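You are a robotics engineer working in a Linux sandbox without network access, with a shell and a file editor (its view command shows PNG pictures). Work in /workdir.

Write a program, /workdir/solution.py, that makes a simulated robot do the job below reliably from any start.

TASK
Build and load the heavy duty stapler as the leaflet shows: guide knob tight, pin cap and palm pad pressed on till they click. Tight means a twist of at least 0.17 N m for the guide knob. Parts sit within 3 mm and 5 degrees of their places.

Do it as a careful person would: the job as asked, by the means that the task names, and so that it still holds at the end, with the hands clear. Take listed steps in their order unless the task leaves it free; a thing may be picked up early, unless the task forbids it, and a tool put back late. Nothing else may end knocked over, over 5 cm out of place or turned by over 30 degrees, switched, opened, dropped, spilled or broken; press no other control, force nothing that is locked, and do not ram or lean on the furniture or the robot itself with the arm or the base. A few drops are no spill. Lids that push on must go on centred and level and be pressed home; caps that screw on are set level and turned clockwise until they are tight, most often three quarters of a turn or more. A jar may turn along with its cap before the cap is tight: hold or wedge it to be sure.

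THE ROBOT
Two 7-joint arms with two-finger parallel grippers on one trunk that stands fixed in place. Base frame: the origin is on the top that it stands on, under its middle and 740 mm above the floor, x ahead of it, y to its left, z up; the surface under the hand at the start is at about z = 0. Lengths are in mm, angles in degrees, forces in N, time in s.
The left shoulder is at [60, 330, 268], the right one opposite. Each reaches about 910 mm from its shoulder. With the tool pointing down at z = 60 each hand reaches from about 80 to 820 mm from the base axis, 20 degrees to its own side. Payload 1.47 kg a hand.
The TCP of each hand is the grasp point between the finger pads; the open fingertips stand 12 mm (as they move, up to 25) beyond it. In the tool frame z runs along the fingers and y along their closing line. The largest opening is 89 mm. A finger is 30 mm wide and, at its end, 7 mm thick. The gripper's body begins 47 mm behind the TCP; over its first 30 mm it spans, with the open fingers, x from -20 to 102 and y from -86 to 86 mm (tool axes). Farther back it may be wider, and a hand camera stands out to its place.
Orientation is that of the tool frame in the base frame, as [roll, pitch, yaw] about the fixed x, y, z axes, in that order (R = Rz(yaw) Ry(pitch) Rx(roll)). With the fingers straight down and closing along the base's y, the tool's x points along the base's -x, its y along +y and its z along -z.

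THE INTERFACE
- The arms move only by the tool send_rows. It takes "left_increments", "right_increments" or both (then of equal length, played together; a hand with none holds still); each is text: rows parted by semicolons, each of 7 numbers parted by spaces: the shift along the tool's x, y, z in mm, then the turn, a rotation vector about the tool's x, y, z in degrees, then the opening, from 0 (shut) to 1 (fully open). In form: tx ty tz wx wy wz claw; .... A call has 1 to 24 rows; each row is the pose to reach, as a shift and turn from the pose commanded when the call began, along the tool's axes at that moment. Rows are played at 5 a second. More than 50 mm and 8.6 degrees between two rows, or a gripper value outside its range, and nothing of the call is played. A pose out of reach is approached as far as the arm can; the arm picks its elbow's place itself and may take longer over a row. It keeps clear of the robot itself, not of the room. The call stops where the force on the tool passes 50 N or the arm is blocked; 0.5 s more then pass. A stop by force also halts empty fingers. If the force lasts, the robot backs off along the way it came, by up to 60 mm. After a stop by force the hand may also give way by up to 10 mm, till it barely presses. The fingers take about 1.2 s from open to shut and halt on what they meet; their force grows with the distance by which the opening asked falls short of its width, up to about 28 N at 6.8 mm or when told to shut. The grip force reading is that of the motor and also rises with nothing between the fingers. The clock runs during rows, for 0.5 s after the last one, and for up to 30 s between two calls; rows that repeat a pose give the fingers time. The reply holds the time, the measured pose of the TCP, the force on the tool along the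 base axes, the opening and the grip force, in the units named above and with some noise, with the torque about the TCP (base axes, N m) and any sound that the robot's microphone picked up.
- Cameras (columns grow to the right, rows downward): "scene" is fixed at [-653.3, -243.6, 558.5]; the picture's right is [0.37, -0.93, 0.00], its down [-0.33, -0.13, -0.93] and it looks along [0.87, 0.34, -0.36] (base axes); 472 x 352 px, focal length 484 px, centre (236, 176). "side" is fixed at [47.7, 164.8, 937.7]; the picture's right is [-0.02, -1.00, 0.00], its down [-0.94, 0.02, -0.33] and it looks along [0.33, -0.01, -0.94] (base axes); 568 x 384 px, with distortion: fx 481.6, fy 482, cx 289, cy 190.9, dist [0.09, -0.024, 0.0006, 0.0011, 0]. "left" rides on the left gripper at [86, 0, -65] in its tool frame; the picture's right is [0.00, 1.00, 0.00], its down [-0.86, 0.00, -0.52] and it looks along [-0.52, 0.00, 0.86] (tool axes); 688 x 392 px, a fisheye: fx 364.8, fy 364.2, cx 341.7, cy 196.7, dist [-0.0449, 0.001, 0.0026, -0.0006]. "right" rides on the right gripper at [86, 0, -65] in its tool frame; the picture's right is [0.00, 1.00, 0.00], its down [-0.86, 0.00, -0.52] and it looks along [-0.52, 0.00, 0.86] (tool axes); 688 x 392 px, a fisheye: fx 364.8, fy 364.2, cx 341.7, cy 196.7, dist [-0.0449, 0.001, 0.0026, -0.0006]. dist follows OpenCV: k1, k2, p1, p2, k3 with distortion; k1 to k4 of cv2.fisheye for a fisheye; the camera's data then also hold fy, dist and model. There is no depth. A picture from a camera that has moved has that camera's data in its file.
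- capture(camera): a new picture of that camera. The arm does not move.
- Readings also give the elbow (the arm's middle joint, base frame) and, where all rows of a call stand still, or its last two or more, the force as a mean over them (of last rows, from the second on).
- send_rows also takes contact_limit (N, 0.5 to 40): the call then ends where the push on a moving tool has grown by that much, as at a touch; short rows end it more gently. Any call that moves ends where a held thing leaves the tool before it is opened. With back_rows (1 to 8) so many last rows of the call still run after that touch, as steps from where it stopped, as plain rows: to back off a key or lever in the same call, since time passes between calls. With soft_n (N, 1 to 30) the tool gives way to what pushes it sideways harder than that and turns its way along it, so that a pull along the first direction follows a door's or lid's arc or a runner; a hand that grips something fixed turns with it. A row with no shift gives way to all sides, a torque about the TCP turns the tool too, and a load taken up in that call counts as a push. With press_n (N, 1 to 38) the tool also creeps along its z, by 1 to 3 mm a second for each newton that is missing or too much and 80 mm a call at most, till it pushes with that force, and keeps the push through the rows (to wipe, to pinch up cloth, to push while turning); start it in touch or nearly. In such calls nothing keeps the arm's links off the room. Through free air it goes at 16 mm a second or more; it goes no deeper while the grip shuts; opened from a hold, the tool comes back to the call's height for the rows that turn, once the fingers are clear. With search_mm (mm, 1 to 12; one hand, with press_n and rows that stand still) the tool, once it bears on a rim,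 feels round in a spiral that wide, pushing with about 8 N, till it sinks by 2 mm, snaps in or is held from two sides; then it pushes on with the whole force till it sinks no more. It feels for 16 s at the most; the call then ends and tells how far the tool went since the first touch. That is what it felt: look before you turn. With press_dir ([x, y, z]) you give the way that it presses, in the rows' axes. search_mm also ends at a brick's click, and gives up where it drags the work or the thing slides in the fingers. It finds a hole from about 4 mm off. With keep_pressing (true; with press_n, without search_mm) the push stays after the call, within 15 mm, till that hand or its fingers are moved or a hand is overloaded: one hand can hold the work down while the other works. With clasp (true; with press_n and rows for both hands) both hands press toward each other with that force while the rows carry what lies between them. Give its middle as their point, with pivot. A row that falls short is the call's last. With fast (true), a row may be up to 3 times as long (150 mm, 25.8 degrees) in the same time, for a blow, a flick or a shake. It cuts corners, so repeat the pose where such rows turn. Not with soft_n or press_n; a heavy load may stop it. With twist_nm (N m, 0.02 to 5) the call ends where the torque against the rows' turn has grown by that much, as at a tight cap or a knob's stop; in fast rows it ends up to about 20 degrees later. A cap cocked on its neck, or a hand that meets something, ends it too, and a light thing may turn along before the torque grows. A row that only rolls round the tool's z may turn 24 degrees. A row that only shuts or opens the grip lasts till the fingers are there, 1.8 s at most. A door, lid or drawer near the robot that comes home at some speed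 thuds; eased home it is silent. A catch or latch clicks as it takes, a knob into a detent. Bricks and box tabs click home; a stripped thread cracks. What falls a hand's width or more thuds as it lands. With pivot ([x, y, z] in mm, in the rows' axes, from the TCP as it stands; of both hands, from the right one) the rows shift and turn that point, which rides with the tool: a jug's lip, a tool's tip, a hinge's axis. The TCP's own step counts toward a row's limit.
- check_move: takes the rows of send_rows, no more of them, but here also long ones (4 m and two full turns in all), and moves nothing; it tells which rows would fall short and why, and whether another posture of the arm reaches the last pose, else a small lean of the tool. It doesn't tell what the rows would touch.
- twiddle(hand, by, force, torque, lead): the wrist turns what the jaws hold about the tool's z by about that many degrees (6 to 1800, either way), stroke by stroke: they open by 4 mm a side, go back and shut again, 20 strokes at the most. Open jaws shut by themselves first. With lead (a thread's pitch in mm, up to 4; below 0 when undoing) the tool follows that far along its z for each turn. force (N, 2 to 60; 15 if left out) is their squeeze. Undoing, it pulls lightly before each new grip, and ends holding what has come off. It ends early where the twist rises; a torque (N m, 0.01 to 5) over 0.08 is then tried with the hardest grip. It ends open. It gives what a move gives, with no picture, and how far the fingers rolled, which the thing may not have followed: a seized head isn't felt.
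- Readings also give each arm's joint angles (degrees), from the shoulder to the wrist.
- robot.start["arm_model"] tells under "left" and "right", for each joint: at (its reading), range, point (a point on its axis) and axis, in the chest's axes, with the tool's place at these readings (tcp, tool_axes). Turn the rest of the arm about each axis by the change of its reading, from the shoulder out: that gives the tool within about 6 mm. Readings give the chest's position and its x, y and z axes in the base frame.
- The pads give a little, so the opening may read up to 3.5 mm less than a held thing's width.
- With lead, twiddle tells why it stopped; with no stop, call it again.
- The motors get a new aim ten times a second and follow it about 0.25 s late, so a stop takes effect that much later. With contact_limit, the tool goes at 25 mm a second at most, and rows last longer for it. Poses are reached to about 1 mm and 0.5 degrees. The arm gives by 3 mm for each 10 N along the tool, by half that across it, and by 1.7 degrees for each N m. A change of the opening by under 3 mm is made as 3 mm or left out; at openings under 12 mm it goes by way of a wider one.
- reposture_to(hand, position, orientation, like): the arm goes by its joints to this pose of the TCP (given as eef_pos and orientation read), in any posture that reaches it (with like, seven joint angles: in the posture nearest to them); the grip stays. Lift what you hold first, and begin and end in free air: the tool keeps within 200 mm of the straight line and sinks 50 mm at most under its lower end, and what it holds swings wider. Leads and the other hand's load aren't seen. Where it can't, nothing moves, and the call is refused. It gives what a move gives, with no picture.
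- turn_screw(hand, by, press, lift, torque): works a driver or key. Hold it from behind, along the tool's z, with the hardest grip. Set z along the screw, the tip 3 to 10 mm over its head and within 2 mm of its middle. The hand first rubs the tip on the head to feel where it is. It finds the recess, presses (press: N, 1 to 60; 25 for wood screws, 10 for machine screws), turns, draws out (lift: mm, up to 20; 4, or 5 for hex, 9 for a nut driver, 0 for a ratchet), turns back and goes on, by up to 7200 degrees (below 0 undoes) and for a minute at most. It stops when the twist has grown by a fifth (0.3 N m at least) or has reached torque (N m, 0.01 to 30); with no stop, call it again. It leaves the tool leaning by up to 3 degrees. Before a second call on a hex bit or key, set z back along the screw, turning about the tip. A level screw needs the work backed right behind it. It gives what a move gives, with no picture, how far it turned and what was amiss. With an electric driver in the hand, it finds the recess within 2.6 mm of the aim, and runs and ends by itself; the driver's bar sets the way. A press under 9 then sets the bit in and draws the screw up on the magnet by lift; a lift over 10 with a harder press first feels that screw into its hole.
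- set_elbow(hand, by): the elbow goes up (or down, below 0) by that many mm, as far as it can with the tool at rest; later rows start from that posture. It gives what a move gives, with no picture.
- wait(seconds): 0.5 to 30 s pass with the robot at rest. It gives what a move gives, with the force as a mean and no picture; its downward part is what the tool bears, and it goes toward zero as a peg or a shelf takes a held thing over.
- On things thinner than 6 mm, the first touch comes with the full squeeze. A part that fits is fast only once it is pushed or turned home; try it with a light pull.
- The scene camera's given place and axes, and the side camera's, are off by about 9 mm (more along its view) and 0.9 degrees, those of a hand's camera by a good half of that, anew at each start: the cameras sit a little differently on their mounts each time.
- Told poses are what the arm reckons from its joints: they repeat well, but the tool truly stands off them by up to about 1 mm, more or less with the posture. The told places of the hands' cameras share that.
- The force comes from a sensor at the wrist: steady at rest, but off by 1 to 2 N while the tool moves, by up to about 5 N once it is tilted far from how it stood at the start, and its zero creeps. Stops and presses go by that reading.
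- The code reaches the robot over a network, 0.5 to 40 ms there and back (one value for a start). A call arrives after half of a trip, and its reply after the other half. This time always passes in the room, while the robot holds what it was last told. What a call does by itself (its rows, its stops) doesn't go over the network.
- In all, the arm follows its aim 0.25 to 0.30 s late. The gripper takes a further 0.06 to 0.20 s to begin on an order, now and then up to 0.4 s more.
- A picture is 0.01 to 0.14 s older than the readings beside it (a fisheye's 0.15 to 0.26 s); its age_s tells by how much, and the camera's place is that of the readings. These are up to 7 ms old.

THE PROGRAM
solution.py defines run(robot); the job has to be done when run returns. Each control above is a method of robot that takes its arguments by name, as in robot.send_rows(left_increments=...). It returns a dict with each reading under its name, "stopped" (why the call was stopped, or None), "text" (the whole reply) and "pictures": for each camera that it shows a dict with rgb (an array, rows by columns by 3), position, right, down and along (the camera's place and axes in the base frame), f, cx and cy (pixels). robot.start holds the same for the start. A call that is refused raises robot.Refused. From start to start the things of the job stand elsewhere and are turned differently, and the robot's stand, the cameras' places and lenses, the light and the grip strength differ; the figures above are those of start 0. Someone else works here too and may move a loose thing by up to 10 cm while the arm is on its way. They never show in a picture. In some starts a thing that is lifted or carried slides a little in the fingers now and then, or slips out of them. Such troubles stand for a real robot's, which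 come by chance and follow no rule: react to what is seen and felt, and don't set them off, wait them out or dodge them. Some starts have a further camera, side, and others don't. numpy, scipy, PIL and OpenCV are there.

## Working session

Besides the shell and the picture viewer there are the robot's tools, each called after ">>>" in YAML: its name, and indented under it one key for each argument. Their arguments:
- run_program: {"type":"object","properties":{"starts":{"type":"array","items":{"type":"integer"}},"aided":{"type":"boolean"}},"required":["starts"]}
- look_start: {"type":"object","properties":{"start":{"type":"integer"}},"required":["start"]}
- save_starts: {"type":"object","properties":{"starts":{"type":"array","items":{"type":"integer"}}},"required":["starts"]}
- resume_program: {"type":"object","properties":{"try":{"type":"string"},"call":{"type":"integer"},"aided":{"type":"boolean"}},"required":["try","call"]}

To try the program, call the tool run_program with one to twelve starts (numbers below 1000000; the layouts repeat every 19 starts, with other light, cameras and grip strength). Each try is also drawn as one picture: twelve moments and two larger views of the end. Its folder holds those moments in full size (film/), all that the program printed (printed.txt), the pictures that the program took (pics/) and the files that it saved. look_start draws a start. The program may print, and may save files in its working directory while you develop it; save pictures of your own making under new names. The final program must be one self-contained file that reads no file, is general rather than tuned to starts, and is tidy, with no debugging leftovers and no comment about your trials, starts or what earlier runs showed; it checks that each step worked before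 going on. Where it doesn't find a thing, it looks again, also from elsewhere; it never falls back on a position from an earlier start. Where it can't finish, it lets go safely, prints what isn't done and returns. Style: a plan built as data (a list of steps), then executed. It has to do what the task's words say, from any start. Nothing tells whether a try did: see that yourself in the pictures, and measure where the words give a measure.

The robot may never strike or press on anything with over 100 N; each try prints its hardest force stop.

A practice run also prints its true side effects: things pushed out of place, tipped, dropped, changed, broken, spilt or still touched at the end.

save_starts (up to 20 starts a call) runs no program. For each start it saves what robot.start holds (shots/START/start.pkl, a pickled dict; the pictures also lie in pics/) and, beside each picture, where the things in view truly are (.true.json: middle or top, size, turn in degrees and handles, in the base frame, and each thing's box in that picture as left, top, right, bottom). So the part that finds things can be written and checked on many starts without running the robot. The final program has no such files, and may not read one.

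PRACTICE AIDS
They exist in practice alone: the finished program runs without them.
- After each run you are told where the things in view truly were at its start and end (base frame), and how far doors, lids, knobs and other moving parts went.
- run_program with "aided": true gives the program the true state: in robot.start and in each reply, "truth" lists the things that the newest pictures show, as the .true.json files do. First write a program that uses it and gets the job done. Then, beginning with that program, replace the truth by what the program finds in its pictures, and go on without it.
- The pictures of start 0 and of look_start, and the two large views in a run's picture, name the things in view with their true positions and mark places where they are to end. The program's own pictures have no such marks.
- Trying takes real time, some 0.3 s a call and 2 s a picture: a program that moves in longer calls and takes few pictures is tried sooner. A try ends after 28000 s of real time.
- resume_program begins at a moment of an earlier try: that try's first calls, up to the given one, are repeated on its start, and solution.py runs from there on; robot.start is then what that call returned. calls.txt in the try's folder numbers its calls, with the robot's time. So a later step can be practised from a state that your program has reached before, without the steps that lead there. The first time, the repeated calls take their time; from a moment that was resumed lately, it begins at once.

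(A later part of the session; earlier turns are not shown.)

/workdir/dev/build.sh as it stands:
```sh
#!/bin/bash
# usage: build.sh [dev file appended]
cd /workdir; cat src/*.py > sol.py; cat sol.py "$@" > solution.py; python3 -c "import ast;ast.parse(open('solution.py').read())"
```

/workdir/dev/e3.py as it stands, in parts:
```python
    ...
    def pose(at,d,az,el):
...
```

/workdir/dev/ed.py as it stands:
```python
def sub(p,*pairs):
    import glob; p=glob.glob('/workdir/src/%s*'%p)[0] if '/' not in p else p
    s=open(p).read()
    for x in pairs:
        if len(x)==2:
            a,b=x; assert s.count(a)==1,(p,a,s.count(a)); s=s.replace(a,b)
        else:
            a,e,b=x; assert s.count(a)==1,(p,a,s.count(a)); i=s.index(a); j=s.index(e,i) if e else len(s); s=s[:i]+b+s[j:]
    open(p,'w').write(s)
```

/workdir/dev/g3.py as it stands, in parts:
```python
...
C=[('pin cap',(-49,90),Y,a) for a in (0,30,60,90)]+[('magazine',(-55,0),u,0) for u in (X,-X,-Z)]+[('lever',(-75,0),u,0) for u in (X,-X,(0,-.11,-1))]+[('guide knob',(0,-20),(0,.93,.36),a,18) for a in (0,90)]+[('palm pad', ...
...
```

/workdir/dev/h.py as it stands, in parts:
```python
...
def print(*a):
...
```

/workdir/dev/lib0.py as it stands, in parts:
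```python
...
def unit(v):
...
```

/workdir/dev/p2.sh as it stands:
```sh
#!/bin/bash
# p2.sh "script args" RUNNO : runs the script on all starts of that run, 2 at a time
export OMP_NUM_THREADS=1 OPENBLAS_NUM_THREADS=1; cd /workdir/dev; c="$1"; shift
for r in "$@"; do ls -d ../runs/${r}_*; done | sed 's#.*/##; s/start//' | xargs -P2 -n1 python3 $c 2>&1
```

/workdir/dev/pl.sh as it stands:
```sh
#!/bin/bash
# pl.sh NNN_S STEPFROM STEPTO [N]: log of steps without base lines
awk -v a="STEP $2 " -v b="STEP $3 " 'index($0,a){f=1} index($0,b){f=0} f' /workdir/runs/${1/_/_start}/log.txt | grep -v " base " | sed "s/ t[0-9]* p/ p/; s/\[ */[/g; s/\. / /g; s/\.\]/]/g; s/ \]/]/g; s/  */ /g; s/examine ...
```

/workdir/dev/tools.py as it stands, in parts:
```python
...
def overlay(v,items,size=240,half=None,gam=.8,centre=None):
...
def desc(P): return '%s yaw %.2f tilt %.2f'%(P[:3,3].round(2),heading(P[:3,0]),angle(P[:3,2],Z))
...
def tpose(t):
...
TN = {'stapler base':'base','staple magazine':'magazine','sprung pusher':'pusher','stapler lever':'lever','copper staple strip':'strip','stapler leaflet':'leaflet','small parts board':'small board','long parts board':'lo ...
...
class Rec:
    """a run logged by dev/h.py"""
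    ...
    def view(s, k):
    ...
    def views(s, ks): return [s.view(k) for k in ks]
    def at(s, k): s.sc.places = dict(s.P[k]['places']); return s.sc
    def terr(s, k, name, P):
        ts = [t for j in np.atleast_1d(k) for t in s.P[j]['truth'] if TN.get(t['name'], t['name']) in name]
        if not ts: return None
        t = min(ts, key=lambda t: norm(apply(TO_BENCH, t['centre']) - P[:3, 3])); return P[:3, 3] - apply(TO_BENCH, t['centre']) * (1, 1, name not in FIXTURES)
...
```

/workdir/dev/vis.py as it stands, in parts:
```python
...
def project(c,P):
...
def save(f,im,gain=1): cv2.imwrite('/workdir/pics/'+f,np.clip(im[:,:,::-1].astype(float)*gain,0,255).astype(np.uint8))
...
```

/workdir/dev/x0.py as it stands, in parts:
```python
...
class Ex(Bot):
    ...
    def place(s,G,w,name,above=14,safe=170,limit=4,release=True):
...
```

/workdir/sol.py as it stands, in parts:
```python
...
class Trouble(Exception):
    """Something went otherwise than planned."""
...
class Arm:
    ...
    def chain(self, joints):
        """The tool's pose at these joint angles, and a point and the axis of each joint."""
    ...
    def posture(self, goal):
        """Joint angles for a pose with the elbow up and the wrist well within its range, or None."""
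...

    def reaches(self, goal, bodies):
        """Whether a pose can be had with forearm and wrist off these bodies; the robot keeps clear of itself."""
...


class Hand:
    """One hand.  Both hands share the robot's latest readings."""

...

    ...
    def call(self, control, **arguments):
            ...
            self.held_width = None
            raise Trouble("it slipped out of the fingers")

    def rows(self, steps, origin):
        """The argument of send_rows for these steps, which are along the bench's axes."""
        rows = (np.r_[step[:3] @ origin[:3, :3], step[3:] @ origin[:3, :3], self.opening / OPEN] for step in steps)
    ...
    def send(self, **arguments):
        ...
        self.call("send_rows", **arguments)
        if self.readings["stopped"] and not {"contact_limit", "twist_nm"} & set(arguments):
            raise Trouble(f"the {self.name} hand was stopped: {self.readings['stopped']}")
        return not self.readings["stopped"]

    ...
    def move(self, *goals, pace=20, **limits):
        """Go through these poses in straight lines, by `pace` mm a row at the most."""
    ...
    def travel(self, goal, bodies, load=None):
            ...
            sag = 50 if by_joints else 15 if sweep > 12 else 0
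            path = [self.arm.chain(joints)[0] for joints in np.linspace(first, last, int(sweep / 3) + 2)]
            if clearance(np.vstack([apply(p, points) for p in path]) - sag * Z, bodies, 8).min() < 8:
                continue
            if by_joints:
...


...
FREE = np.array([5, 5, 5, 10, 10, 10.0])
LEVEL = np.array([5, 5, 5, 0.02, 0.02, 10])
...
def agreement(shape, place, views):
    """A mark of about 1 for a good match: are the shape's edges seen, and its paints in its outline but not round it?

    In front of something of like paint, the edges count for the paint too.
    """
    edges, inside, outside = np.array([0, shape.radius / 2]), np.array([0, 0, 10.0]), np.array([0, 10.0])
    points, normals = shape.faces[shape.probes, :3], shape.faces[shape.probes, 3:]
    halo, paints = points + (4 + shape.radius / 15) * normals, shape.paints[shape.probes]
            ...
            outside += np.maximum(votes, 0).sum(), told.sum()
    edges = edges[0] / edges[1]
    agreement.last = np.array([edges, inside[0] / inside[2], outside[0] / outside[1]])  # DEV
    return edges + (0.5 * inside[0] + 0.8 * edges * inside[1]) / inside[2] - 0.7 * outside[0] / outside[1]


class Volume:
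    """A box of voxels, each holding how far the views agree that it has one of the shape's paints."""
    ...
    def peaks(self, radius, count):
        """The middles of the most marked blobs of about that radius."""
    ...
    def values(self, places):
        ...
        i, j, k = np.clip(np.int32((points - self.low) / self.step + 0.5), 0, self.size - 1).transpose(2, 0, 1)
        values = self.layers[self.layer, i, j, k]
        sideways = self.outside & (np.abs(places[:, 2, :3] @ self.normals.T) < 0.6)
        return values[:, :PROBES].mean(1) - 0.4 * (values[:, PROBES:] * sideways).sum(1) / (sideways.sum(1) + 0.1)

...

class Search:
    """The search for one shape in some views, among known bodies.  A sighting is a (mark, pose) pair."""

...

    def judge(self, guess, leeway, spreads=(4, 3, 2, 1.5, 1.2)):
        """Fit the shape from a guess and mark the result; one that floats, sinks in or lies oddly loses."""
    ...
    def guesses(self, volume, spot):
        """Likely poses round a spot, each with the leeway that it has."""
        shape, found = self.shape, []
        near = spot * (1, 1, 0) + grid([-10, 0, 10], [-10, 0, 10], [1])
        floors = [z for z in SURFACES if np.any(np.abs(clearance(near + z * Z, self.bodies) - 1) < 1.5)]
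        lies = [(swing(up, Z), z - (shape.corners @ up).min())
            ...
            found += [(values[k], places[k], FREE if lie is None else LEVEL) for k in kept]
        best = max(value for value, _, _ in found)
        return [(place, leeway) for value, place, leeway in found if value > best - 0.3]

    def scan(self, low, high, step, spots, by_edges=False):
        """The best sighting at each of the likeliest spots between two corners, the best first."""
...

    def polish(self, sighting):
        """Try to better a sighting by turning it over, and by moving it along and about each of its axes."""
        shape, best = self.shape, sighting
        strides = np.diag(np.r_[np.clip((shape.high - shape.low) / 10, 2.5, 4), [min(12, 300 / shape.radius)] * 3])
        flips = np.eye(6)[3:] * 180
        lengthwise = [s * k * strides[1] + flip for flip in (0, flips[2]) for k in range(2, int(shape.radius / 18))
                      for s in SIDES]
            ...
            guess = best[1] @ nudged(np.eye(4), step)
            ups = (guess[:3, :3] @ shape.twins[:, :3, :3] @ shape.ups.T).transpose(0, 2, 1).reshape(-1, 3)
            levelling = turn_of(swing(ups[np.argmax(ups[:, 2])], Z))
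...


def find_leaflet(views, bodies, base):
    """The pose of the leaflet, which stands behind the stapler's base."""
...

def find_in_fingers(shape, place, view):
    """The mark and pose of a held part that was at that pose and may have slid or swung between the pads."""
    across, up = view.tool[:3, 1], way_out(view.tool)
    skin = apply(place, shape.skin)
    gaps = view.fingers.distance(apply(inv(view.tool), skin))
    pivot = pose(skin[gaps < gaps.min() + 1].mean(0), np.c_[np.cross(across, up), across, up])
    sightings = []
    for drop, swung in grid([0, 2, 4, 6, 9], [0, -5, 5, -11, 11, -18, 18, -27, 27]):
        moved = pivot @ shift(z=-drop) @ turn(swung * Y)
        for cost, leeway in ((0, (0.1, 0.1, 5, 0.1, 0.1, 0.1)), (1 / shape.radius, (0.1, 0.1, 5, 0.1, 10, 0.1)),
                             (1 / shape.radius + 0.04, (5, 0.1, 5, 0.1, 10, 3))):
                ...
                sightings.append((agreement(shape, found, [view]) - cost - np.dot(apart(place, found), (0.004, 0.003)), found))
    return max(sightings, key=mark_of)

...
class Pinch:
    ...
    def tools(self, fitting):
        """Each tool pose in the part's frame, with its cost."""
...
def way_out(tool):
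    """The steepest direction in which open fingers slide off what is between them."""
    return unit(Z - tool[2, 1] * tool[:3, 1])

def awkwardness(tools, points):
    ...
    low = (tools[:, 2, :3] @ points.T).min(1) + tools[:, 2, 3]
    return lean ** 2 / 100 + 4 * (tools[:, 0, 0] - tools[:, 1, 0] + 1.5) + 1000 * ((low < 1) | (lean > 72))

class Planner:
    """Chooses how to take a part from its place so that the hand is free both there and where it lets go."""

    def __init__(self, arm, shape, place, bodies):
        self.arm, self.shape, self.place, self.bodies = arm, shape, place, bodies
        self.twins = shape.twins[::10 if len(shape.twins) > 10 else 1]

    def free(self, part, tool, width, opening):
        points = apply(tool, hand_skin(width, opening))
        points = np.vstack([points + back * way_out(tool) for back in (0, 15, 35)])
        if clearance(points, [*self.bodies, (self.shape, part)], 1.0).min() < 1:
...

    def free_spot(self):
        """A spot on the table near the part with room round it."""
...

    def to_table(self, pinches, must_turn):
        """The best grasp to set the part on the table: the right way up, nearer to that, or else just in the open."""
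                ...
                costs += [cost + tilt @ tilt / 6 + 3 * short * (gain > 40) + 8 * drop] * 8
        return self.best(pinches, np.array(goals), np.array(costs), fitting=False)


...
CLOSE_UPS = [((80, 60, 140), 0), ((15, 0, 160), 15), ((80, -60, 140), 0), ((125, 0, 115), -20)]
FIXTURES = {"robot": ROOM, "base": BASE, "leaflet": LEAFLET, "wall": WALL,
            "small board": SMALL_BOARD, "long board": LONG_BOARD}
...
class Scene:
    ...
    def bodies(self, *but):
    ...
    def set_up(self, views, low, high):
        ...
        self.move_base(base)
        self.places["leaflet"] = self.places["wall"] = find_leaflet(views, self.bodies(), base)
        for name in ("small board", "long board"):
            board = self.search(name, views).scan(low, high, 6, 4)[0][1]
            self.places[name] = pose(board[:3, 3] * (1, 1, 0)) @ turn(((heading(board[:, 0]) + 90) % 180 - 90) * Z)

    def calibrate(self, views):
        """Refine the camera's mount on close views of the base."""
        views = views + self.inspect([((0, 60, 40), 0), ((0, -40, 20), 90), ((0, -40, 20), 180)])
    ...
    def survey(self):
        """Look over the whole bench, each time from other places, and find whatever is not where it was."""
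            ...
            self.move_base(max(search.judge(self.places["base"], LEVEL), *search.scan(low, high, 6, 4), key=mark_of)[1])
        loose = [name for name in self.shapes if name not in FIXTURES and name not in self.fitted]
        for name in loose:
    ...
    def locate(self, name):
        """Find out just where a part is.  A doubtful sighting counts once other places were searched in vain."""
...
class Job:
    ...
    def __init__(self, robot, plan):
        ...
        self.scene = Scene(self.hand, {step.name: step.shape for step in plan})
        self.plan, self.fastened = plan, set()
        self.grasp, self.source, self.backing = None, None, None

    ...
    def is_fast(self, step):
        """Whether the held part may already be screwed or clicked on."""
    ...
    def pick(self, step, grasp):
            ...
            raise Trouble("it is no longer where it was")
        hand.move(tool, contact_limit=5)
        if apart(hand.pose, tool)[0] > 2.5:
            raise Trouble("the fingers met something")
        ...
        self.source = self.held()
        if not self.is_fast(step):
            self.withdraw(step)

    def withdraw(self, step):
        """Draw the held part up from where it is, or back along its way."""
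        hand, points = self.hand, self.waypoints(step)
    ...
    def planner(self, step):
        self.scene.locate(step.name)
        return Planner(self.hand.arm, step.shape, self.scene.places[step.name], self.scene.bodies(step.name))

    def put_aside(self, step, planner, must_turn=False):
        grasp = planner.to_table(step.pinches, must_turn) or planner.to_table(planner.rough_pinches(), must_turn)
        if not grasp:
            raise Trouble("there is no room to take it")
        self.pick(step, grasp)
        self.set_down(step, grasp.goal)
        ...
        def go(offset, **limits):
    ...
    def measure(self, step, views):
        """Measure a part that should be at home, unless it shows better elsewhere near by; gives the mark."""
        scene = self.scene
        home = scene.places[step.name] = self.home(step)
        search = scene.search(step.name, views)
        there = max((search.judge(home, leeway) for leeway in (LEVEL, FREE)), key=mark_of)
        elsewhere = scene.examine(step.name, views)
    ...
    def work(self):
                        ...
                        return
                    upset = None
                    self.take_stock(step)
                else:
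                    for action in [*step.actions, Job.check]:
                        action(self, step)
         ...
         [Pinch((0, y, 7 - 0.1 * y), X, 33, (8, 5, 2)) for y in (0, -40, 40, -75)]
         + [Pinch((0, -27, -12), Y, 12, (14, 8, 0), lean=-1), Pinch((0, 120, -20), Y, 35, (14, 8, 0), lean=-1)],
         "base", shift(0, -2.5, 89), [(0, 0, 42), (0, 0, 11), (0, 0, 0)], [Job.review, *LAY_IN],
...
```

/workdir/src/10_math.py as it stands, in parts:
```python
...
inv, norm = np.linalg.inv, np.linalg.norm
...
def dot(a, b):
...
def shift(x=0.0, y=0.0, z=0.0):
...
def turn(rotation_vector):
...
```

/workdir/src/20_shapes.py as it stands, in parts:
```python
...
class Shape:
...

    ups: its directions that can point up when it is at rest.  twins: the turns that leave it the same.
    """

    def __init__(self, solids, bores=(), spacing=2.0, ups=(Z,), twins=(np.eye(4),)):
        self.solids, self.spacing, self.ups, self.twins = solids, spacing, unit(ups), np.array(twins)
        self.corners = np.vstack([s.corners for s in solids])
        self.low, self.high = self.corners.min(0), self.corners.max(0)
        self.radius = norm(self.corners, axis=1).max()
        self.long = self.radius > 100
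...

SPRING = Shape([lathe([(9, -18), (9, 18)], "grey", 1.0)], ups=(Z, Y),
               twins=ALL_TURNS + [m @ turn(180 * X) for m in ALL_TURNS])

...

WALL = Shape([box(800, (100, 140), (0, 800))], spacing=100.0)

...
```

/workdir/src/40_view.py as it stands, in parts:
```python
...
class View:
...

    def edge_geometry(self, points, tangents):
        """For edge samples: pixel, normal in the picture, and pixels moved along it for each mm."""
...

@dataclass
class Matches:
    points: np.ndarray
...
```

View /workdir/pics/m.png

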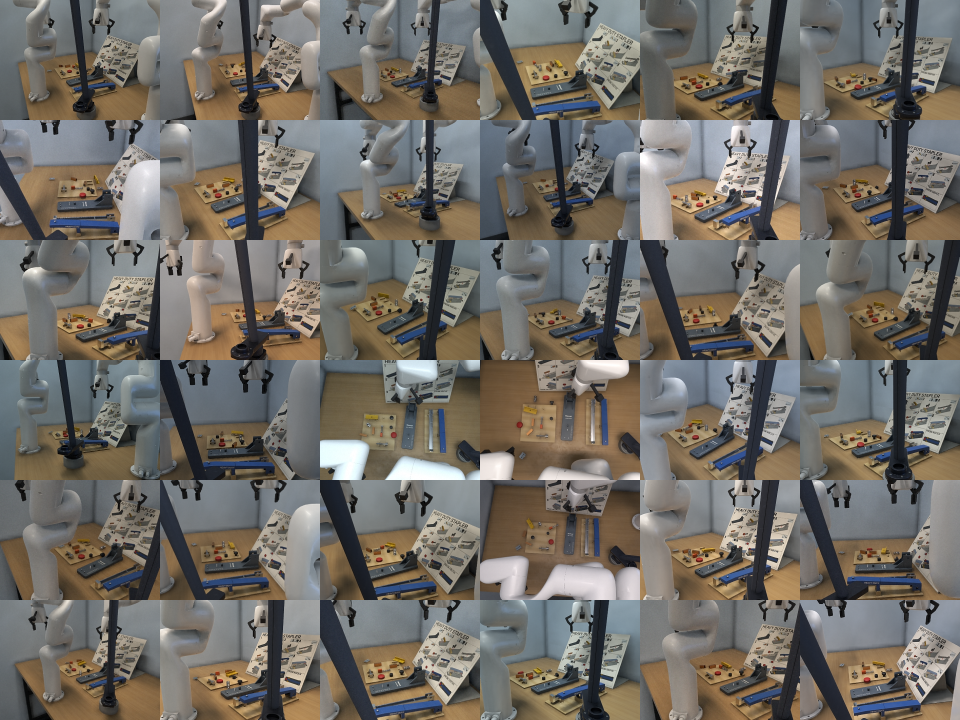

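```bash
cd /workdir && cp -r src dev/src_031 && cd dev && python3 - <<'E'
from ed import sub
sub('20',
('''    ups: its directions that can point up when it is at rest.  twins: the turns that leave it the same.
    """

    def __init__(self, solids, bores=(), spacing=2.0, ups=(Z,), twins=(np.eye(4),)):
        self.solids, self.spacing, self.ups, self.twins = solids, spacing, unit(ups), np.array(twins)
''','''    ups: its directions that can point up when it is at rest.  twins: the turns that leave it the same.
    coiled: whether it is wire wound about z rather than a closed body.
    """

    def __init__(self, solids, bores=(), spacing=2.0, ups=(Z,), twins=(np.eye(4),), coiled=False):
        self.solids, self.spacing, self.coiled = solids, spacing, coiled
        self.ups, self.twins = unit(ups), np.array(twins)
'''),
('''ups=(Z, Y),
               twins=ALL_TURNS + [m''','''ups=(Z, Y), coiled=True,
               twins=ALL_TURNS + [m'''),
('WALL = Shape([box(800, (100, 140), (0, 800))], spacing=100.0)',
 'WALLS = Shape([box((-400, 0), (-900, 400), (0, 900)), box((0, 1600), (0, 400), (0, 900))], spacing=200.0)'))
sub('40',
('''    def edge_geometry(self''','''    def stripes(self, points, way):
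        """For each of these points that is in sight, from 0 to 1: how clearly stripes cross that direction there."""
        points = points[self.sees(points)[0]]
        lines = self.project(points[:, None] + np.arange(-3, 4)[:, None] * way)
        along = unit(lines[:, -1:] - lines[:, :1])
        slopes = np.dstack([ndimage.map_coordinates(slope[..., 0], (lines[..., 1], lines[..., 0]), order=1)
                            for slope in self.slopes])
        across, beside = dot(slopes, along), dot(slopes, along[..., ::-1] * (1, -1))
        power = np.maximum(np.minimum(across.max(1), -across.min(1)) - np.abs(beside).mean(1) - 0.7 * self.grain, 0)
        return power / (power + 4)

    def edge_geometry(self'''))
sub('45',
('''    In front of something of like paint, the edges count for the paint too.
    """
    edges, inside, outside = np.array([0, shape.radius / 2]), np.array([0, 0, 10.0]), np.array([0, 10.0])
''','''    In front of something of like paint, the edges count for the paint too.  A coil must show its turns.
    """
    edges, inside, outside = np.array([0, shape.radius / 2]), np.array([0, 0, 10.0]), np.array([0, 10.0])
    turns = [0.0] * 5
'''),
('''    edges = edges[0] / edges[1]
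''','''        if shape.coiled:
            turns += list(view.stripes(apply(place, points[(facing > 0.3) & (np.abs(normals[:, 2]) < 0.5)]), place[:3, 2]))
    edges = edges[0] / edges[1]
    if shape.coiled:
        edges = min(edges + np.mean(turns) / 2, 0.1 + 3 * np.mean(turns))
'''),
('''        near = spot * (1, 1, 0) + grid([-10, 0, 10], [-10, 0, 10], [1])
''','''        around = np.arange(-120, 121, 8) if shape.long else [-10, 0, 10]
        near = spot * (1, 1, 0) + grid(around, around, [1])
'''),
('''    def polish(self, sighting):''','''            ups = (guess''','''    def polish(self, sighting):
        """Try to better a sighting by trying the poses that it could be mistaken for."""
        shape, best = self.shape, sighting
        for change in mix_ups(shape):
            guess = best[1] @ change
'''),
('''class Search:''','''def mix_ups(shape):
    """Changes of pose in a shape's own frame: turned over, moved along or about an axis, swung about an end."""
    strides = np.diag(np.r_[np.clip((shape.high - shape.low) / 10, 2.5, 4), [min(12, 300 / shape.radius)] * 3])
    changes = [nudged(np.eye(4), k * stride) for k in (1, -1, 2.5, -2.5) for stride in strides]
    flips = [turn(180 * axis) for axis in (X, Y, Z)]
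    if shape.long:
        waist = shape.skin[np.abs(shape.skin[:, 1]) < 15, 2]
        flips += [shift(z=waist.min() + waist.max()) @ flip for flip in flips[:2]]
        changes += [shift(y=s * y) @ flip for flip in HALF_TURNS for y in range(8, 25, 4) for s in SIDES]
        changes += [shift(y=end) @ turn(a * axis) @ shift(y=-end)
                    for end in (-120, 120) for axis in (X, Z) for a in (2, -2, 5, -5)]
    return [*flips, *changes, *flips]


class Search:'''),
('''def find_in_fingers(''','''def find_corner(views, bodies):
    """The pose of the room's corner: the walls stand where the table ends, to the left and behind."""
    views, corner = [view.among(bodies) for view in views], np.zeros(3)
    reach = np.arange(0, 400, 5)
    for start, way in (((-720, 150, 0), -X), ((-760, 350, 0), Y)):
        points = start + grid(reach, range(-90, 91, 10)) @ np.array([way, np.cross(Z, way)])
        grey = sum(view.votes(points, "grey")[0] for view in views).reshape(len(reach), -1).sum(1)
        corner += (way @ start + reach[np.argmin(np.cumsum(grey))]) * way
    return pose(corner)


def find_in_fingers('''),
('''        for cost, leeway in ((0, (0.1''','''    return max(sightings''','''        for cost, leeway in ((0, (0.1, 0.1, 5, 0.1, 0.1, 0.1)), (doubt, (0.1, 0.1, 5, 0.1, 10, 0.1)),
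                             (doubt + 0.08, (5, 0.1, 5, 0.1, 10, 3))):
            if cost or not swung:
                found = fit(shape, moved @ inv(pivot) @ place, [view], leeway, pivot=moved)
                cost += np.dot(apart(place, found), (0.004, 0.003)) + 0.05 * max((found - place)[2, 3] - 1, 0)
                sightings.append((agreement(shape, found, [view]) - cost, found))
'''),
('''    sightings = []
    for drop''','''    sightings, doubt = [], 0.01 if shape.long else 0.35
    for drop'''),
('''may have slid or swung between the pads."""''','''may have slid or swung between the pads.

    One view tells little of a small part's swing, so that needs strong signs.
    """'''))
sub('60',
('"wall": WALL,','"walls": WALLS,'),
('''        self.places["leaflet"] = self.places["wall"] = find_leaflet(views, self.bodies(), base)''','''    def calibrate''','''        self.places["leaflet"] = find_leaflet(views, self.bodies(), base)
        self.places["walls"] = find_corner(views, self.bodies())

'''),
('''        loose = [name for name in self.shapes''','''        for name in ("small board", "long board"):
            search = self.search(name, views)
            sightings = search.scan(low, high, 6, 4) + ([] if first else [search.judge(self.places[name], LEVEL)])
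            board = max(sightings, key=mark_of)[1]
            self.places[name] = pose(board[:3, 3] * (1, 1, 0)) @ turn(((heading(board[:, 0]) + 90) % 180 - 90) * Z)
        loose = [name for name in self.shapes'''))
sub('/workdir/dev/tools.py',("def at(s, k): s.sc.places = dict(s.P[k]['places']); return s.sc",
"""def at(s, k):
        s.sc.places = dict(s.P[k]['places'])
        if s.sc.places.pop('wall', None) is not None: s.sc.places['walls'] = shift(s.sc.places['long board'][0, 3] - 760, 525)
        return s.sc"""))
E
cd ..; bash dev/build.sh; cat > dev/e6.py <<'E'
# offline first survey: e6.py RUN
from tools import *
d=sys.argv[1]
try: r=Rec(d); ks=[k for k in range(12) if 'survey' in r.P[k]['by'] and 'calibrate' not in r.P[k]['by']]
except Exception: sys.exit()
if not ks or ks[0]: sys.exit()
sc=r.sc; r.cam.mount=r.told; V=r.views(ks); it=iter(V); sc.look=lambda *a: next(it,None); sc.calibrate=lambda v: None; t0=time.process_time()
sc.survey(); o=[]
for n in sc.shapes:
    if n in('robot','walls'): continue
    if n not in sc.places: o.append('MISSING '+n); continue
    P=sc.places[n]; e=norm(r.terr(ks,n,P)); t=min([t for j in ks for t in r.P[j]['truth'] if TN.get(t['name'],t['name']) in n],key=lambda t:norm(apply(TO_BENCH,t['centre'])-P[:3,3])); dt=abs(angle(P[:3,2],Z)-t['tilt'])
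    m=agreement(sc.shapes[n],P,sc.search(n,V).views)
    if e>5 or (dt>15 and not(n=='return spring' and dt>165)) or (m<.55 and n not in FIXTURES) or 'spring' in n: o.append('%s %.2f e%d t%d'%(n,m,e,dt))
print(d,sc.places['walls'][:2,3],'; '.join(o),'cpu %d'%(time.process_time()-t0))
E
time dev/p2.sh e6.py 029 031; cd dev; OMP_NUM_THREADS=1 python3 ld1.py .
```

```text
029_3 [-935.  520.] return spring 0.96 e2 t179 cpu 78
029_7 [-935.  520.] leaflet 0.57 e10 t0; return spring 0.77 e0 t0 cpu 82
031_12 [-885.  520.] return spring 0.87 e1 t0 cpu 84
031_11 [-935.  520.] leaflet 0.60 e7 t0; guide knob 0.57 e4 t106; return spring 0.84 e1 t0 cpu 114
031_13 [-930.  520.] leaflet 0.62 e5 t0; return spring 0.82 e1 t0 cpu 80
031_14 [-930.  520.] leaflet 0.66 e15 t0; return spring 0.90 e0 t0 cpu 96
031_17 [-935.  520.] leaflet 0.42 e5 t0; return spring 0.73 e0 t0 cpu 92
031_18 [-935.  520.] return spring 0.84 e1 t179 cpu 87
031_3 [-935.  520.] return spring 0.83 e2 t0 cpu 84
031_6 [-935.  520.] return spring 0.86 e1 t0 cpu 82
031_7 [-935.  520.] leaflet 0.56 e11 t0; MISSING anvil; return spring 0.77 e0 t2 cpu 107
031_8 [-935.  520.] leaflet 0.61 e6 t0; return spring 0.86 e1 t0 cpu 82
Still running in the background as job /tmp/bash_jobs.1000/f3832d797958 (pid 2921).
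```

```bash
cd /workdir && tail -n +13 /tmp/bash_jobs.1000/f3832d797958/stdout; dev/pl.sh 031_7 0 1 8; dev/py <<'E'
r=Rec('031_7'); V=r.views(range(8)); sc=r.at(9); print(list(sc.places))
t=[t for j in range(8) for t in r.P[j]['truth'] if t['name']=='anvil'][0]; T=tpose(t); print(t,desc(T))
s=sc.search('anvil',V); print(s.judge(T,LEVEL)[0],agreement.last)
for m,P in s.scan((-800,-170,2),(-20,400,45),4,5): print(round(m,2),desc(P))
save('m.png',np.hstack([overlay(v,[(ANVIL,T)],size=160,half=50) for v in V[:6]]))
E
```

```text
031_9 [-930.  515.] leaflet 0.63 e7 t0; return spring 0.92 e1 t0 cpu 75
027_16 1 paper guide nom 0.42 [-0.3 -0.5  2.3] 1 | est 0.88/0.87 [-0.3 -0.5  0.1] 1
027_16 2 paper guide nom 0.39 [-0.5  0.4  3. ] 1 | est 0.77/0.77 [-0.5  0.4  1.3] 0
029_3 4 guide knob nom 0.60 [-1.4  0.9  1.3] 0 | est 0.62/0.61 [-1.4  0.9  1.4] 0
029_3 8 magazine nom 0.30 [-0.8  0.9  0.3] 1 | est 0.42/0.39 [-0.8  0.9 -2.1] 1
029_7 6 magazine nom 0.33 [ 0.8 21.8 -0.1] 1 | est 0.34/0.34 [ 0.7 21.8  0. ] 1
031_12 3 guide knob nom 0.39 [-0.9  0.6  1.1] 1 | est 0.69/0.69 [-0.9  0.6  1.7] 1
031_17 11 pin cap nom 0.20 [ 0.6  0.5 -0.8] 8 | est 0.25/0.25 [ 0.6  0.5 -0.4] 8
031_7 3 front strip nom 0.33 [-0.2 -0.6  2.6] 0 | est 0.53/0.52 [-0.2 -0.6  0.4] 0
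86
#1 p0 STEP 0 anvil
#66 p16 survey missing ['anvil']
#116 p28 comb [-318.9 271.5 76.4]
#129 p31 ex anvil 0.34 [18 0 0] [-325.7 271.5 74.5] err[329.1 270.1 64.5] tilt 0/13 
#156 p38 survey missing []
#173 p41 ex anvil 0.97 [57 92 2] [-654.9 1.3 10.1] err[-0.1 -0.2 0.1] tilt 12/13 
#173 p41 grasp c3 w26/40 f147 l-12>f178 l0
#188 p42 PRINT anvil: TEST drop at [-75.4 -98.4 79.1] w0
['robot', 'base', 'leaflet', 'small board', 'long board', 'magazine', 'lever', 'palm pad', 'paper guide', 'guide knob', 'pin cap', 'return spring', 'front strip', 'hinge pin', 'pusher', 'rear strip', 'walls']
{'name': 'anvil', 'centre': [464.0, 462.0, 10.0], 'size': [36.0, 26.0, 10.0], 'yaw': -167.0, 'tilt': 13, 'foot_top_z': [0.0, 20.0]} [-654.78    1.41   10.  ] yaw -32.00 tilt 0.00
0.7641764349795337 [0.4  0.81 0.02]
0.1 [-660.01   -1.07    7.03] yaw 112.07 tilt 128.93
```

View /workdir/pics/m.png

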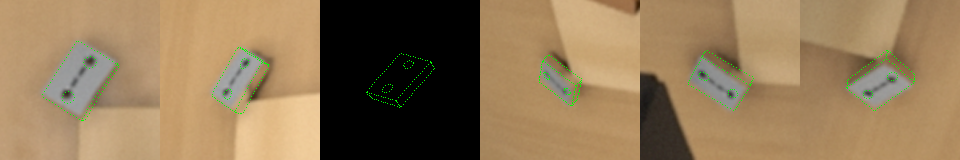

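```bash
cd /workdir && dev/py <<'E'
r=Rec('031_7'); V=r.views(range(8)); sc=r.at(9)
t=[t for j in range(8) for t in r.P[j]['truth'] if t['name']=='anvil'][0]; T=tpose(t)
s=sc.search('anvil',V); vol=Volume(ANVIL,s.views,(-800,-170,2),(-20,400,45),4); sp=vol.peaks(ANVIL.radius,5); print(sp,vol.values(T[None]))
for P,l in s.guesses(vol,sp[0]):
    m,Q=s.judge(P,l); print('%.2f'%vol.values(P[None])[0],l is FREE,desc(P),'-> %.2f'%m,desc(Q),agreement.last)
E
```

```text
[[-664.   -2.    2.]] [0.54]
0.95 True [-659.57   -0.21    7.72] yaw 57.43 tilt 127.62 -> -0.04 [-660.81    0.97    3.83] yaw 61.88 tilt 129.27 [0.36 0.77 0.47]
0.91 True [-658.92    0.36    6.83] yaw -121.89 tilt 52.91 -> 0.01 [-660.65    0.84    3.77] yaw -118.83 tilt 50.68 [0.36 0.8  0.47]
0.88 True [-660.04   -0.17    2.98] yaw 18.76 tilt 68.99 -> -0.19 [-661.11   -1.92    1.53] yaw 15.44 tilt 67.45 [0.15 0.84 0.37]
0.84 True [-659.54   -1.1     5.18] yaw 114.28 tilt 127.47 -> 0.10 [-660.01   -1.07    7.03] yaw 112.07 tilt 128.93 [0.19 0.8  0.34]
```

```bash
cd /workdir/dev && python3 - <<'E'
from ed import sub
sub('45',
('''        values = self.layers[self.layer, i, j, k]
''','''        values = np.where(points[..., 2] > -2, self.layers[self.layer, i, j, k], -1)
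'''),
('''        best = max(value for value, _, _ in found)
        return [(place, leeway) for value, place, leeway in found if value > best - 0.3]''',
'''        best = max(value for value, _, leeway in found if leeway is LEVEL)
        return [(place, leeway) for value, place, leeway in found if value > best - 0.3]'''))
sub('30',
('''    def reaches(self, goal, bodies):''','''class Hand:''','''    def is_clear(self, joints, bodies):
        """Whether forearm and wrist are off these bodies; the robot keeps clear of itself."""
        points, bodies = self.chain(joints)[1], [body for body in bodies if body[0] is not ROOM]
        return clearance(np.linspace(points[[3, 5]], points[[5, 6]], 6).reshape(-1, 3), bodies, 80).min() >= 80

    def reaches(self, goal, bodies):
        joints = self.posture(goal)
        return joints is not None and self.is_clear(joints, bodies)


'''),
('''            raise Trouble("it slipped out of the fingers")
''','''            raise Trouble("it slipped out of the fingers")
        if reply["stopped"] and not {"contact_limit", "twist_nm"} & set(arguments):
            raise Trouble(f"the {self.name} hand was stopped: {reply['stopped']}")
'''),
('''        if self.readings["stopped"] and not {''','''        return not self.readings''',''),
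('''            path = [self.arm.chain(joints)[0] for joints in np.linspace(first, last, int(sweep / 3) + 2)]
            if clearance(np.vstack([apply(p, points) for p in path]) - sag * Z, bodies, 8).min() < 8:
''','''            postures = np.linspace(first, last, int(sweep / 3) + 2)
            path = [self.arm.chain(joints)[0] for joints in postures]
            if (clearance(np.vstack([apply(p, points) for p in path]) - sag * Z, bodies, 8).min() < 8
                    or not all(self.arm.is_clear(joints, bodies) for joints in postures[2:-2])):
'''))
sub('50',
('''    return unit(Z - tool[2, 1] * tool[:3, 1])''','''    return unit(Z - tool[2, 1] * tool[:3, 1]) if abs(tool[2, 1]) < 0.97 else -tool[:3, 2]'''),
('''1000 * ((low < 1) | (lean > 72))''','''1000 * ((low < 1) | (lean > 92))'''),
('''    """Chooses how to take a part from its place so that the hand is free both there and where it lets go."""

    def __init__(self, arm, shape, place, bodies):
        self.arm, self.shape, self.place, self.bodies = arm, shape, place, bodies
''','''    """Chooses how to take a part from its place so that the hand is free both there and where it lets go.

    failed: poses of the tool at which it has not got hold of the part.
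    """

    def __init__(self, arm, shape, place, bodies, failed):
        self.arm, self.shape, self.place, self.bodies, self.failed = arm, shape, place, bodies, failed
'''),
('''        points = apply(tool, hand_skin(width, opening))
''','''        if any(np.all(np.less(apart(tool, other), (12, 18))) for other in self.failed):
            return False
        points = apply(tool, hand_skin(width, opening))
'''),
('''    def free_spot(self):''','''    def to_table''','''    def room_at(self, points, far):
        return np.min([shape.distance(apply(inv(place), points), far=far) for shape, place in self.bodies], axis=0)

    def free_spot(self):
        """A spot on the table with room round it, as near to the handiest one as may be."""
        spots = HANDY + grid(range(-120, 61, 20), range(-40, 361, 20), [4])
        return spots[np.argmax(self.room_at(spots, 90) - 0.2 * norm(spots - HANDY, axis=1))] * (1, 1, 0)

'''),
('''        return self.best(pinches, np.array(goals), np.array(costs), fitting=False)
''','''        outline = self.shape.skin[::len(self.shape.skin) // 60]
        costs += 1000 * np.array([self.room_at(apply(goal, outline) * (1, 1, 0), 20).min() < 20 for goal in goals])
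        return self.best(pinches, np.array(goals), costs, fitting=False)
'''),
('''@dataclass
class Pinch:''','''HANDY = np.array([-640, -110, 0.0])  # The working hand can turn every way over this spot of the table.


@dataclass
class Pinch:'''))
sub('50',('        costs += 1000 * np.array(','        costs = costs + 1000 * np.array('))
sub('70',
('''        self.plan, self.fastened = plan, set()
''','''        self.plan, self.fastened, self.failed_grips = plan, set(), []
'''),
('''        hand.move(tool, contact_limit=5)
        if apart''','''        self.failed_grips.append(tool)
        hand.move(tool, contact_limit=5)
        if apart'''),
('''        if not self.is_fast(step):
            self.withdraw(step)

''','''        if not self.is_fast(step):
            self.withdraw(step)
        self.failed_grips = []

'''),
('''        self.scene.locate(step.name)
        return Planner(self.hand.arm, step.shape, self.scene.places[step.name], self.scene.bodies(step.name))
''','''        scene = self.scene
        scene.locate(step.name)
        return Planner(self.hand.arm, step.shape, scene.places[step.name], scene.bodies(step.name), self.failed_grips)
'''),
('''        if not grasp:
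            raise Trouble("there is no room''','''        if not grasp:
            self.failed_grips = []
            raise Trouble("there is no room'''),
('''                    upset = None
''','''                    upset = None
                    if troubles.count(step) % 2 == 0:
                        self.scene.survey()
'''))
sub('90',
('''         + [Pinch((0, -27, -12), Y, 12''','''         + [Pinch((0, y, 7.2 - 0.1 * y), unit((0, 0.1, 1)), width, (12, 6), (0,), lean=0, ahead=side * X)
            for y, width in ((2, 14.4), (25, 13.6), (-55, 15)) for side in SIDES]
         + [Pinch((0, -27, -12), Y, 12'''))
E
cd ..; bash dev/build.sh; cat dev/g3.py; for s in 3 6 7 18; do dev/pl.sh 031_$s 8 9 60 | grep "ex lever\|grasp\|PRINT" | head -12 | cut -c1-100; done; dev/pl.sh 031_11 4 5 60 | grep "ex mag\|grasp\|PRINT" | head -14 | cut -c1-100
```

```text
from tools import *
def ori(T): return 'f%d l%d' % (heading(T[:3, 0]) % 360, round(angle(T[:3, 2], -Z)*np.sign(T[2, 0] + 1e-3)))
r=Rec('029_16')
def case(n,xy,up,yaw,z=0):
    st=STEP[n]; sc=r.at(r.find(n,'locate')[-1]); B=sc.places['base']; lie=turn(yaw*Z)@swing(up,Z); P=B@shift(*xy,z-apply(lie,st.shape.corners)[:,2].min())@lie
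    pl=Planner(r.hand.arm,st.shape,P,sc.bodies(n)); t=time.time(); k='fit'
    g=pl.best(st.pinches,sc.places[st.on]@pose(st.way[-1])@st.home@pl.twins)
    if not g: k='table'; g=pl.to_table(st.pinches,False)
    if not g: k='rough'; g=pl.to_table(pl.rough_pinches(),False)
    print(n,xy,up,yaw,z,'->',k,g and 'c%d w%d %s>%s tilt%d drop%d'%(g.cost,g.width,ori(P@g.tool),ori(g.goal@g.tool),angle(g.goal[:3,:3]@st.shape.ups[0],Z),apply(g.goal,st.shape.corners)[:,2].min()),'%.0fs'%(time.time()-t),flush=True)
C=[('pin cap',(-49,90),Y,a) for a in (0,30,60,90)]+[('magazine',(-55,0),u,0) for u in (X,-X,-Z)]+[('lever',(-75,0),u,0) for u in (X,-X,(0,-.11,-1))]+[('guide knob',(0,-20),(0,.93,.36),a,18) for a in (0,90)]+[('palm pad',(-56,-110),-Z,0),('palm pad',(56,-110),Z,0),('hinge pin',(46,110),Y,0),('hinge pin',(75,110),Y,90,8),('pusher',(22,0),X,0,18),('rear strip',(-20,-10),X,10,18),('rear strip',(44,-10),-Z,0),('pin cap',(-60,0),-Z,0),('anvil',(-70,0),-Z,0),('return spring',(0,-20),Y,80,18)]
for c in C[int(sys.argv[1])::2]:
    if len(sys.argv)<3 or re.search(sys.argv[2],c[0]): case(*c)
#1241 p189 ex lever 1.05 [60 70 0] [-144.9 134.2 47.8] err[0.1 1.9 -0.2] 
#1241 p189 grasp c4 w33/47 f89 l0>f88 l0
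#1256 p190 PRINT lever: TEST drop at [74.3 9.2 156.5] w0
#1318 p203 ex lever 0.86 [52 71 0] [-262.1 129 18.1] err[0.2 1 0.1] tilt 165/165 
#1483 p233 ex lever 0.86 [52 71 0] [-262.1 129.1 18.2] err[0.3 1.1 0.2] tilt 165/165 
#1483 p233 grasp None
#1483 p233 grasp c150 w12/26 f172 l47>f89 l-42
#1533 p240 ex lever 0.79 [50 70 0] [-760.7 81 20.5] err[0.2 0.3 -0.5] tilt 89/90 
#1533 p240 grasp None
#1533 p240 grasp None
#1533 p240 grasp c250 w46/60 f5 l40>f177 l-71
#1538 p240 PRINT lever: the left hand was stopped: stopped in row 3 (left hand): the arm was blocked
#969 p139 ex lever 1.11 [66 70 0] [-144.4 133 47.6] err[0.6 0.8 -0.4] 
#969 p139 grasp c3 w33/47 f90 l0>f92 l0
#984 p140 PRINT lever: TEST drop at [48.3 4.1 156.6] w0
#1053 p154 ex lever 0.80 [54 52 0] [-278.1 140.5 16.5] err[-0.2 -0.2 -0.5] tilt 90/90 
#1228 p184 ex lever 0.80 [53 52 0] [-278 140.6 16.5] err[-0.2 -0.1 -0.5] tilt 90/90 
#1228 p184 grasp None
#1228 p184 grasp c205 w35/49 f177 l10>f135 l10
#1275 p191 ex lever 0.90 [51 77 0] [-759.8 139.5 16.6] err[-0.3 1 -0.4] tilt 90/90 
#1275 p191 grasp None
#1275 p191 grasp None
#1275 p191 grasp c251 w47/61 f49 l50>f143 l-68
#1286 p192 PRINT lever: the left hand was stopped: stopped in row 17 (left hand): the arm was blocke
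#1860 p339 ex lever 1.10 [64 71 0] [-144.9 133 47.9] err[0 0.7 -0.1] 
#1860 p339 grasp c4 w33/47 f90 l0>f88 l0
#1875 p340 PRINT lever: TEST drop at [29.2 2.1 158.1] w0
#1933 p353 ex lever 0.94 [54 74 0] [-200.1 159.1 29.6] err[-0 -0 0.6] tilt 171/171 
#2090 p383 ex lever 0.94 [55 74 0] [-200.1 159 29.7] err[-0 -0.1 0.7] tilt 171/171 
#2090 p383 grasp None
#2090 p383 grasp c135 w33/47 f68 l-9>f135 l-6
#2136 p390 ex lever 0.89 [54 85 0] [-760.2 200 16.9] err[-0 -0.1 -0.1] tilt 173/173 
#2136 p390 grasp None
#2136 p390 grasp c163 w12/26 f231 l-40>f180 l50
#2184 p397 ex lever 0.89 [52 73 0] [-759.5 200.5 16.6] err[-0 -0.3 -0.4] tilt 90/90 
#2184 p397 grasp None
#1743 p266 ex lever 1.12 [66 72 0] [-148.4 134.2 47.8] err[-0.6 0.5 -0.2] 
#1743 p266 grasp c4 w33/47 f89 l0>f89 l0
#1758 p267 PRINT lever: TEST drop at [20.6 3.4 155.3] w0
#1827 p281 ex lever 0.81 [51 60 0] [-279 125.9 16.5] err[-0.4 -0 -0.5] tilt 90/90 
#2004 p311 ex lever 0.82 [52 61 0] [-279 125.8 16.4] err[-0.4 -0.1 -0.6] tilt 90/90 
#2004 p311 grasp None
#2004 p311 grasp None
#2004 p311 grasp None
#2004 p311 PRINT lever: there is no room to take it
#2041 p317 ex lever 0.82 [52 60 0] [-279 125.7 16.4] err[-0.4 -0.2 -0.6] tilt 90/90 
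#2218 p347 ex lever 0.80 [50 59 0] [-279 125.9 16.6] err[-0.4 -0 -0.4] tilt 90/90 
#2218 p347 grasp None
#1462 p267 ex magazine 0.99 [54 85 2] [-207.9 135.8 29.7] err[-0 0 -0.3] 
#1462 p267 grasp c10 w22/36 f89 l0>f87 l0
#1476 p268 PRINT magazine: TEST drop at [41.7 3.6 121.2] w0
#1546 p282 ex magazine 0.90 [47 94 6] [-287.4 148.3 10.5] err[0.4 0.5 -0.5] tilt 90/90 
#1631 p300 ex magazine 0.91 [49 94 6] [-287.2 148.1 10.5] err[0.6 0.3 -0.5] tilt 90/90 
#1631 p300 grasp None
#1631 p300 grasp c210 w13/27 f84 l0>f135 l0
#1681 p307 ex magazine 0.91 [49 89 3] [-759.8 140.2 10.9] err[0.3 -0.5 -0.1] tilt 90/90 
#1681 p307 grasp None
#1681 p307 grasp c463 w13/27 f135 l0>f135 l54
#1692 p308 PRINT magazine: the left hand was stopped: stopped in row 18 (left hand): the arm was blo
#1734 p314 ex magazine 0.91 [48 89 2] [-759.9 141.7 10.8] err[0.2 -0.4 -0.2] tilt 90/90 
#1818 p332 ex magazine 0.91 [49 89 3] [-760 141.8 10.5] err[0.2 -0.3 -0.5] tilt 90/90 
#1818 p332 grasp None
```

```bash
cd /workdir/dev && sed -i 's/(12, 6), (0,), lean=0, ahead=side/(12, 6), (0,), lean=30, ahead=side/' ../src/90_plan.py && (cd ..; bash dev/build.sh) && python3 - <<'E'
s=open('g3.py').read()
s=s.replace("Rec('029_16')","Rec('031_17')").replace("sc.bodies(n))","sc.bodies(n),[])")
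s=s.replace("for c in C[","""H=(-280,-260)
C+=[(n,H,u,a) for n,us in (('lever',(X,-X,(0,-.11,-1))),('magazine',(X,-X,-Z)),('guide knob',(Z,-Z)),('paper guide',(Y,(0,-.44,-.9))),('anvil',(-Z,Y)),('palm pad',(-Z,Y)),('pusher',(X,-Z)),('rear strip',(X,-Z)),('pin cap',(Z,-Z))) for u in us for a in ((0,90) if STEP[n].shape.long else (30,))]
for c in C[""")
open('g3.py','w').write(s)
E
export OMP_NUM_THREADS=1; (python3 g3.py 0 > /tmp/g0 2>&1 & python3 g3.py 1 > /tmp/g1 2>&1; wait); cat /tmp/g0 /tmp/g1 | sort | sed 's/(-280, -260)/H/; s/\. / /g; s/\.\]/]/g; s/-0 /0 /g; s/-0\]/0]/'
```

```text
anvil H [0 0 -1] 30 0 -> table c135 w26 f211 l0>f135 l0 tilt179 drop0 2s
anvil H [0 1 0] 30 0 -> table c137 w36 f301 l-30>f90 l48 tilt12 drop0 5s
anvil (-70, 0) [0 0 -1] 0 0 -> rough None 32s
guide knob H [0 0 -1] 30 0 -> table c142 w25 f141 l0>f135 l0 tilt179 drop0 2s
guide knob H [0 0 1] 30 0 -> fit c0 w25 f141 l0>f131 l0 tilt0 drop28 0s
guide knob (0, -20) (0, 0.93, 0.36) 0 18 -> table c56 w25 f112 l41>f134 l-30 tilt0 drop0 15s
guide knob (0, -20) (0, 0.93, 0.36) 90 18 -> table c55 w25 f181 l39>f134 l-30 tilt0 drop0 9s
hinge pin (46, 110) [0 1 0] 0 0 -> rough c32 w71 f360 l0>f133 l0 tilt0 drop0 11s
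hinge pin (75, 110) [0 1 0] 90 8 -> fit c20 w18 f1 l0>f1 l10 tilt9 drop59 0s
lever H (0, -0.11, -1) 0 0 -> table c132 w33 f91 l-4>f135 l-4 tilt173 drop0 6s
lever H (0, -0.11, -1) 90 0 -> table c132 w33 f181 l-4>f135 l-4 tilt173 drop0 6s
lever H [-1 0 0] 0 0 -> table c171 w14 f97 l0>f140 l0 tilt89 drop0 6s
lever H [-1 0 0] 90 0 -> table c172 w14 f187 l0>f140 l0 tilt89 drop0 6s
lever H [1 0 0] 0 0 -> table c172 w14 f85 l0>f129 l0 tilt89 drop0 6s
lever H [1 0 0] 90 0 -> table c172 w14 f175 l0>f129 l0 tilt89 drop0 6s
lever (-75, 0) (0, -0.11, -1) 0 0 -> table c222 w12 f176 l-40>f225 l50 tilt89 drop0 16s
lever (-75, 0) [-1 0 0] 0 0 -> table c253 w35 f181 l0>f89 l0 tilt89 drop0 9s
lever (-75, 0) [1 0 0] 0 0 -> table c178 w14 f85 l0>f129 l0 tilt89 drop0 6s
magazine H [0 0 -1] 0 0 -> table c132 w22 f91 l0>f135 l0 tilt179 drop0 6s
magazine H [0 0 -1] 90 0 -> table c132 w22 f181 l0>f135 l0 tilt179 drop0 7s
magazine H [-1 0 0] 0 0 -> table c192 w13 f91 l0>f135 l0 tilt89 drop0 5s
magazine H [-1 0 0] 90 0 -> table c192 w13 f181 l0>f135 l0 tilt89 drop0 6s
magazine H [1 0 0] 0 0 -> table c181 w13 f181 l-10>f89 l68 tilt11 drop0 5s
magazine H [1 0 0] 90 0 -> table c189 w13 f271 l-10>f89 l68 tilt11 drop0 6s
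magazine (-55, 0) [0 0 -1] 0 0 -> table c144 w22 f91 l0>f135 l0 tilt179 drop0 7s
magazine (-55, 0) [-1 0 0] 0 0 -> table c225 w13 f91 l0>f135 l0 tilt89 drop0 8s
magazine (-55, 0) [1 0 0] 0 0 -> rough None 15s
palm pad H [0 0 -1] 30 0 -> table c111 w38 f141 l-40>f90 l50 tilt89 drop0 2s
palm pad H [0 1 0] 30 0 -> fit c60 w38 f143 l53>f91 l-40 tilt0 drop115 3s
palm pad (-56, -110) [0 0 -1] 0 0 -> rough c263 w38 f194 l-30>f148 l-30 tilt179 drop0 71s
palm pad (56, -110) [0 0 1] 0 0 -> rough c31 w38 f165 l20>f118 l20 tilt0 drop0 38s
paper guide H (0, -0.44, -0.9) 30 0 -> table c131 w80 f121 l-4>f135 l-4 tilt153 drop0 2s
paper guide H [0 1 0] 30 0 -> table c99 w80 f121 l40>f135 l-38 tilt12 drop0 2s
pin cap H [0 0 -1] 30 0 -> table c217 w20 f81 l50>f135 l-28 tilt101 drop4 3s
pin cap H [0 0 1] 30 0 -> fit c46 w20 f141 l40>f169 l-51 tilt89 drop58 0s
pin cap (-49, 90) [0 1 0] 0 0 -> rough c147 w16 f180 l0>f133 l0 tilt89 drop0 11s
pin cap (-49, 90) [0 1 0] 30 0 -> rough c181 w21 f194 l0>f118 l0 tilt89 drop0 18s
pin cap (-49, 90) [0 1 0] 60 0 -> rough c233 w23 f165 l-40>f148 l-40 tilt89 drop0 33s
pin cap (-49, 90) [0 1 0] 90 0 -> table c157 w20 f181 l0>f135 l0 tilt89 drop0 3s
pin cap (-60, 0) [0 0 -1] 0 0 -> table c246 w20 f171 l-40>f135 l38 tilt101 drop8 4s
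pusher H [0 0 -1] 30 0 -> table c130 w13 f121 l0>f135 l0 tilt179 drop0 3s
pusher H [1 0 0] 30 0 -> table c145 w72 f211 l0>f135 l0 tilt89 drop0 3s
pusher (22, 0) [1 0 0] 0 18 -> table c159 w72 f181 l10>f135 l10 tilt89 drop0 6s
rear strip (-20, -10) [1 0 0] 10 18 -> rough c199 w49 f175 l-20>f153 l59 tilt11 drop4 36s
rear strip H [0 0 -1] 30 0 -> table c130 w13 f121 l0>f135 l0 tilt179 drop0 2s
rear strip H [1 0 0] 30 0 -> table c114 w45 f211 l-40>f89 l50 tilt0 drop4 5s
rear strip (44, -10) [0 0 -1] 0 0 -> table c154 w45 f181 l0>f135 l0 tilt179 drop0 4s
return spring (0, -20) [0 1 0] 80 18 -> table c76 w18 f171 l-40>f90 l50 tilt179 drop0 28s
```

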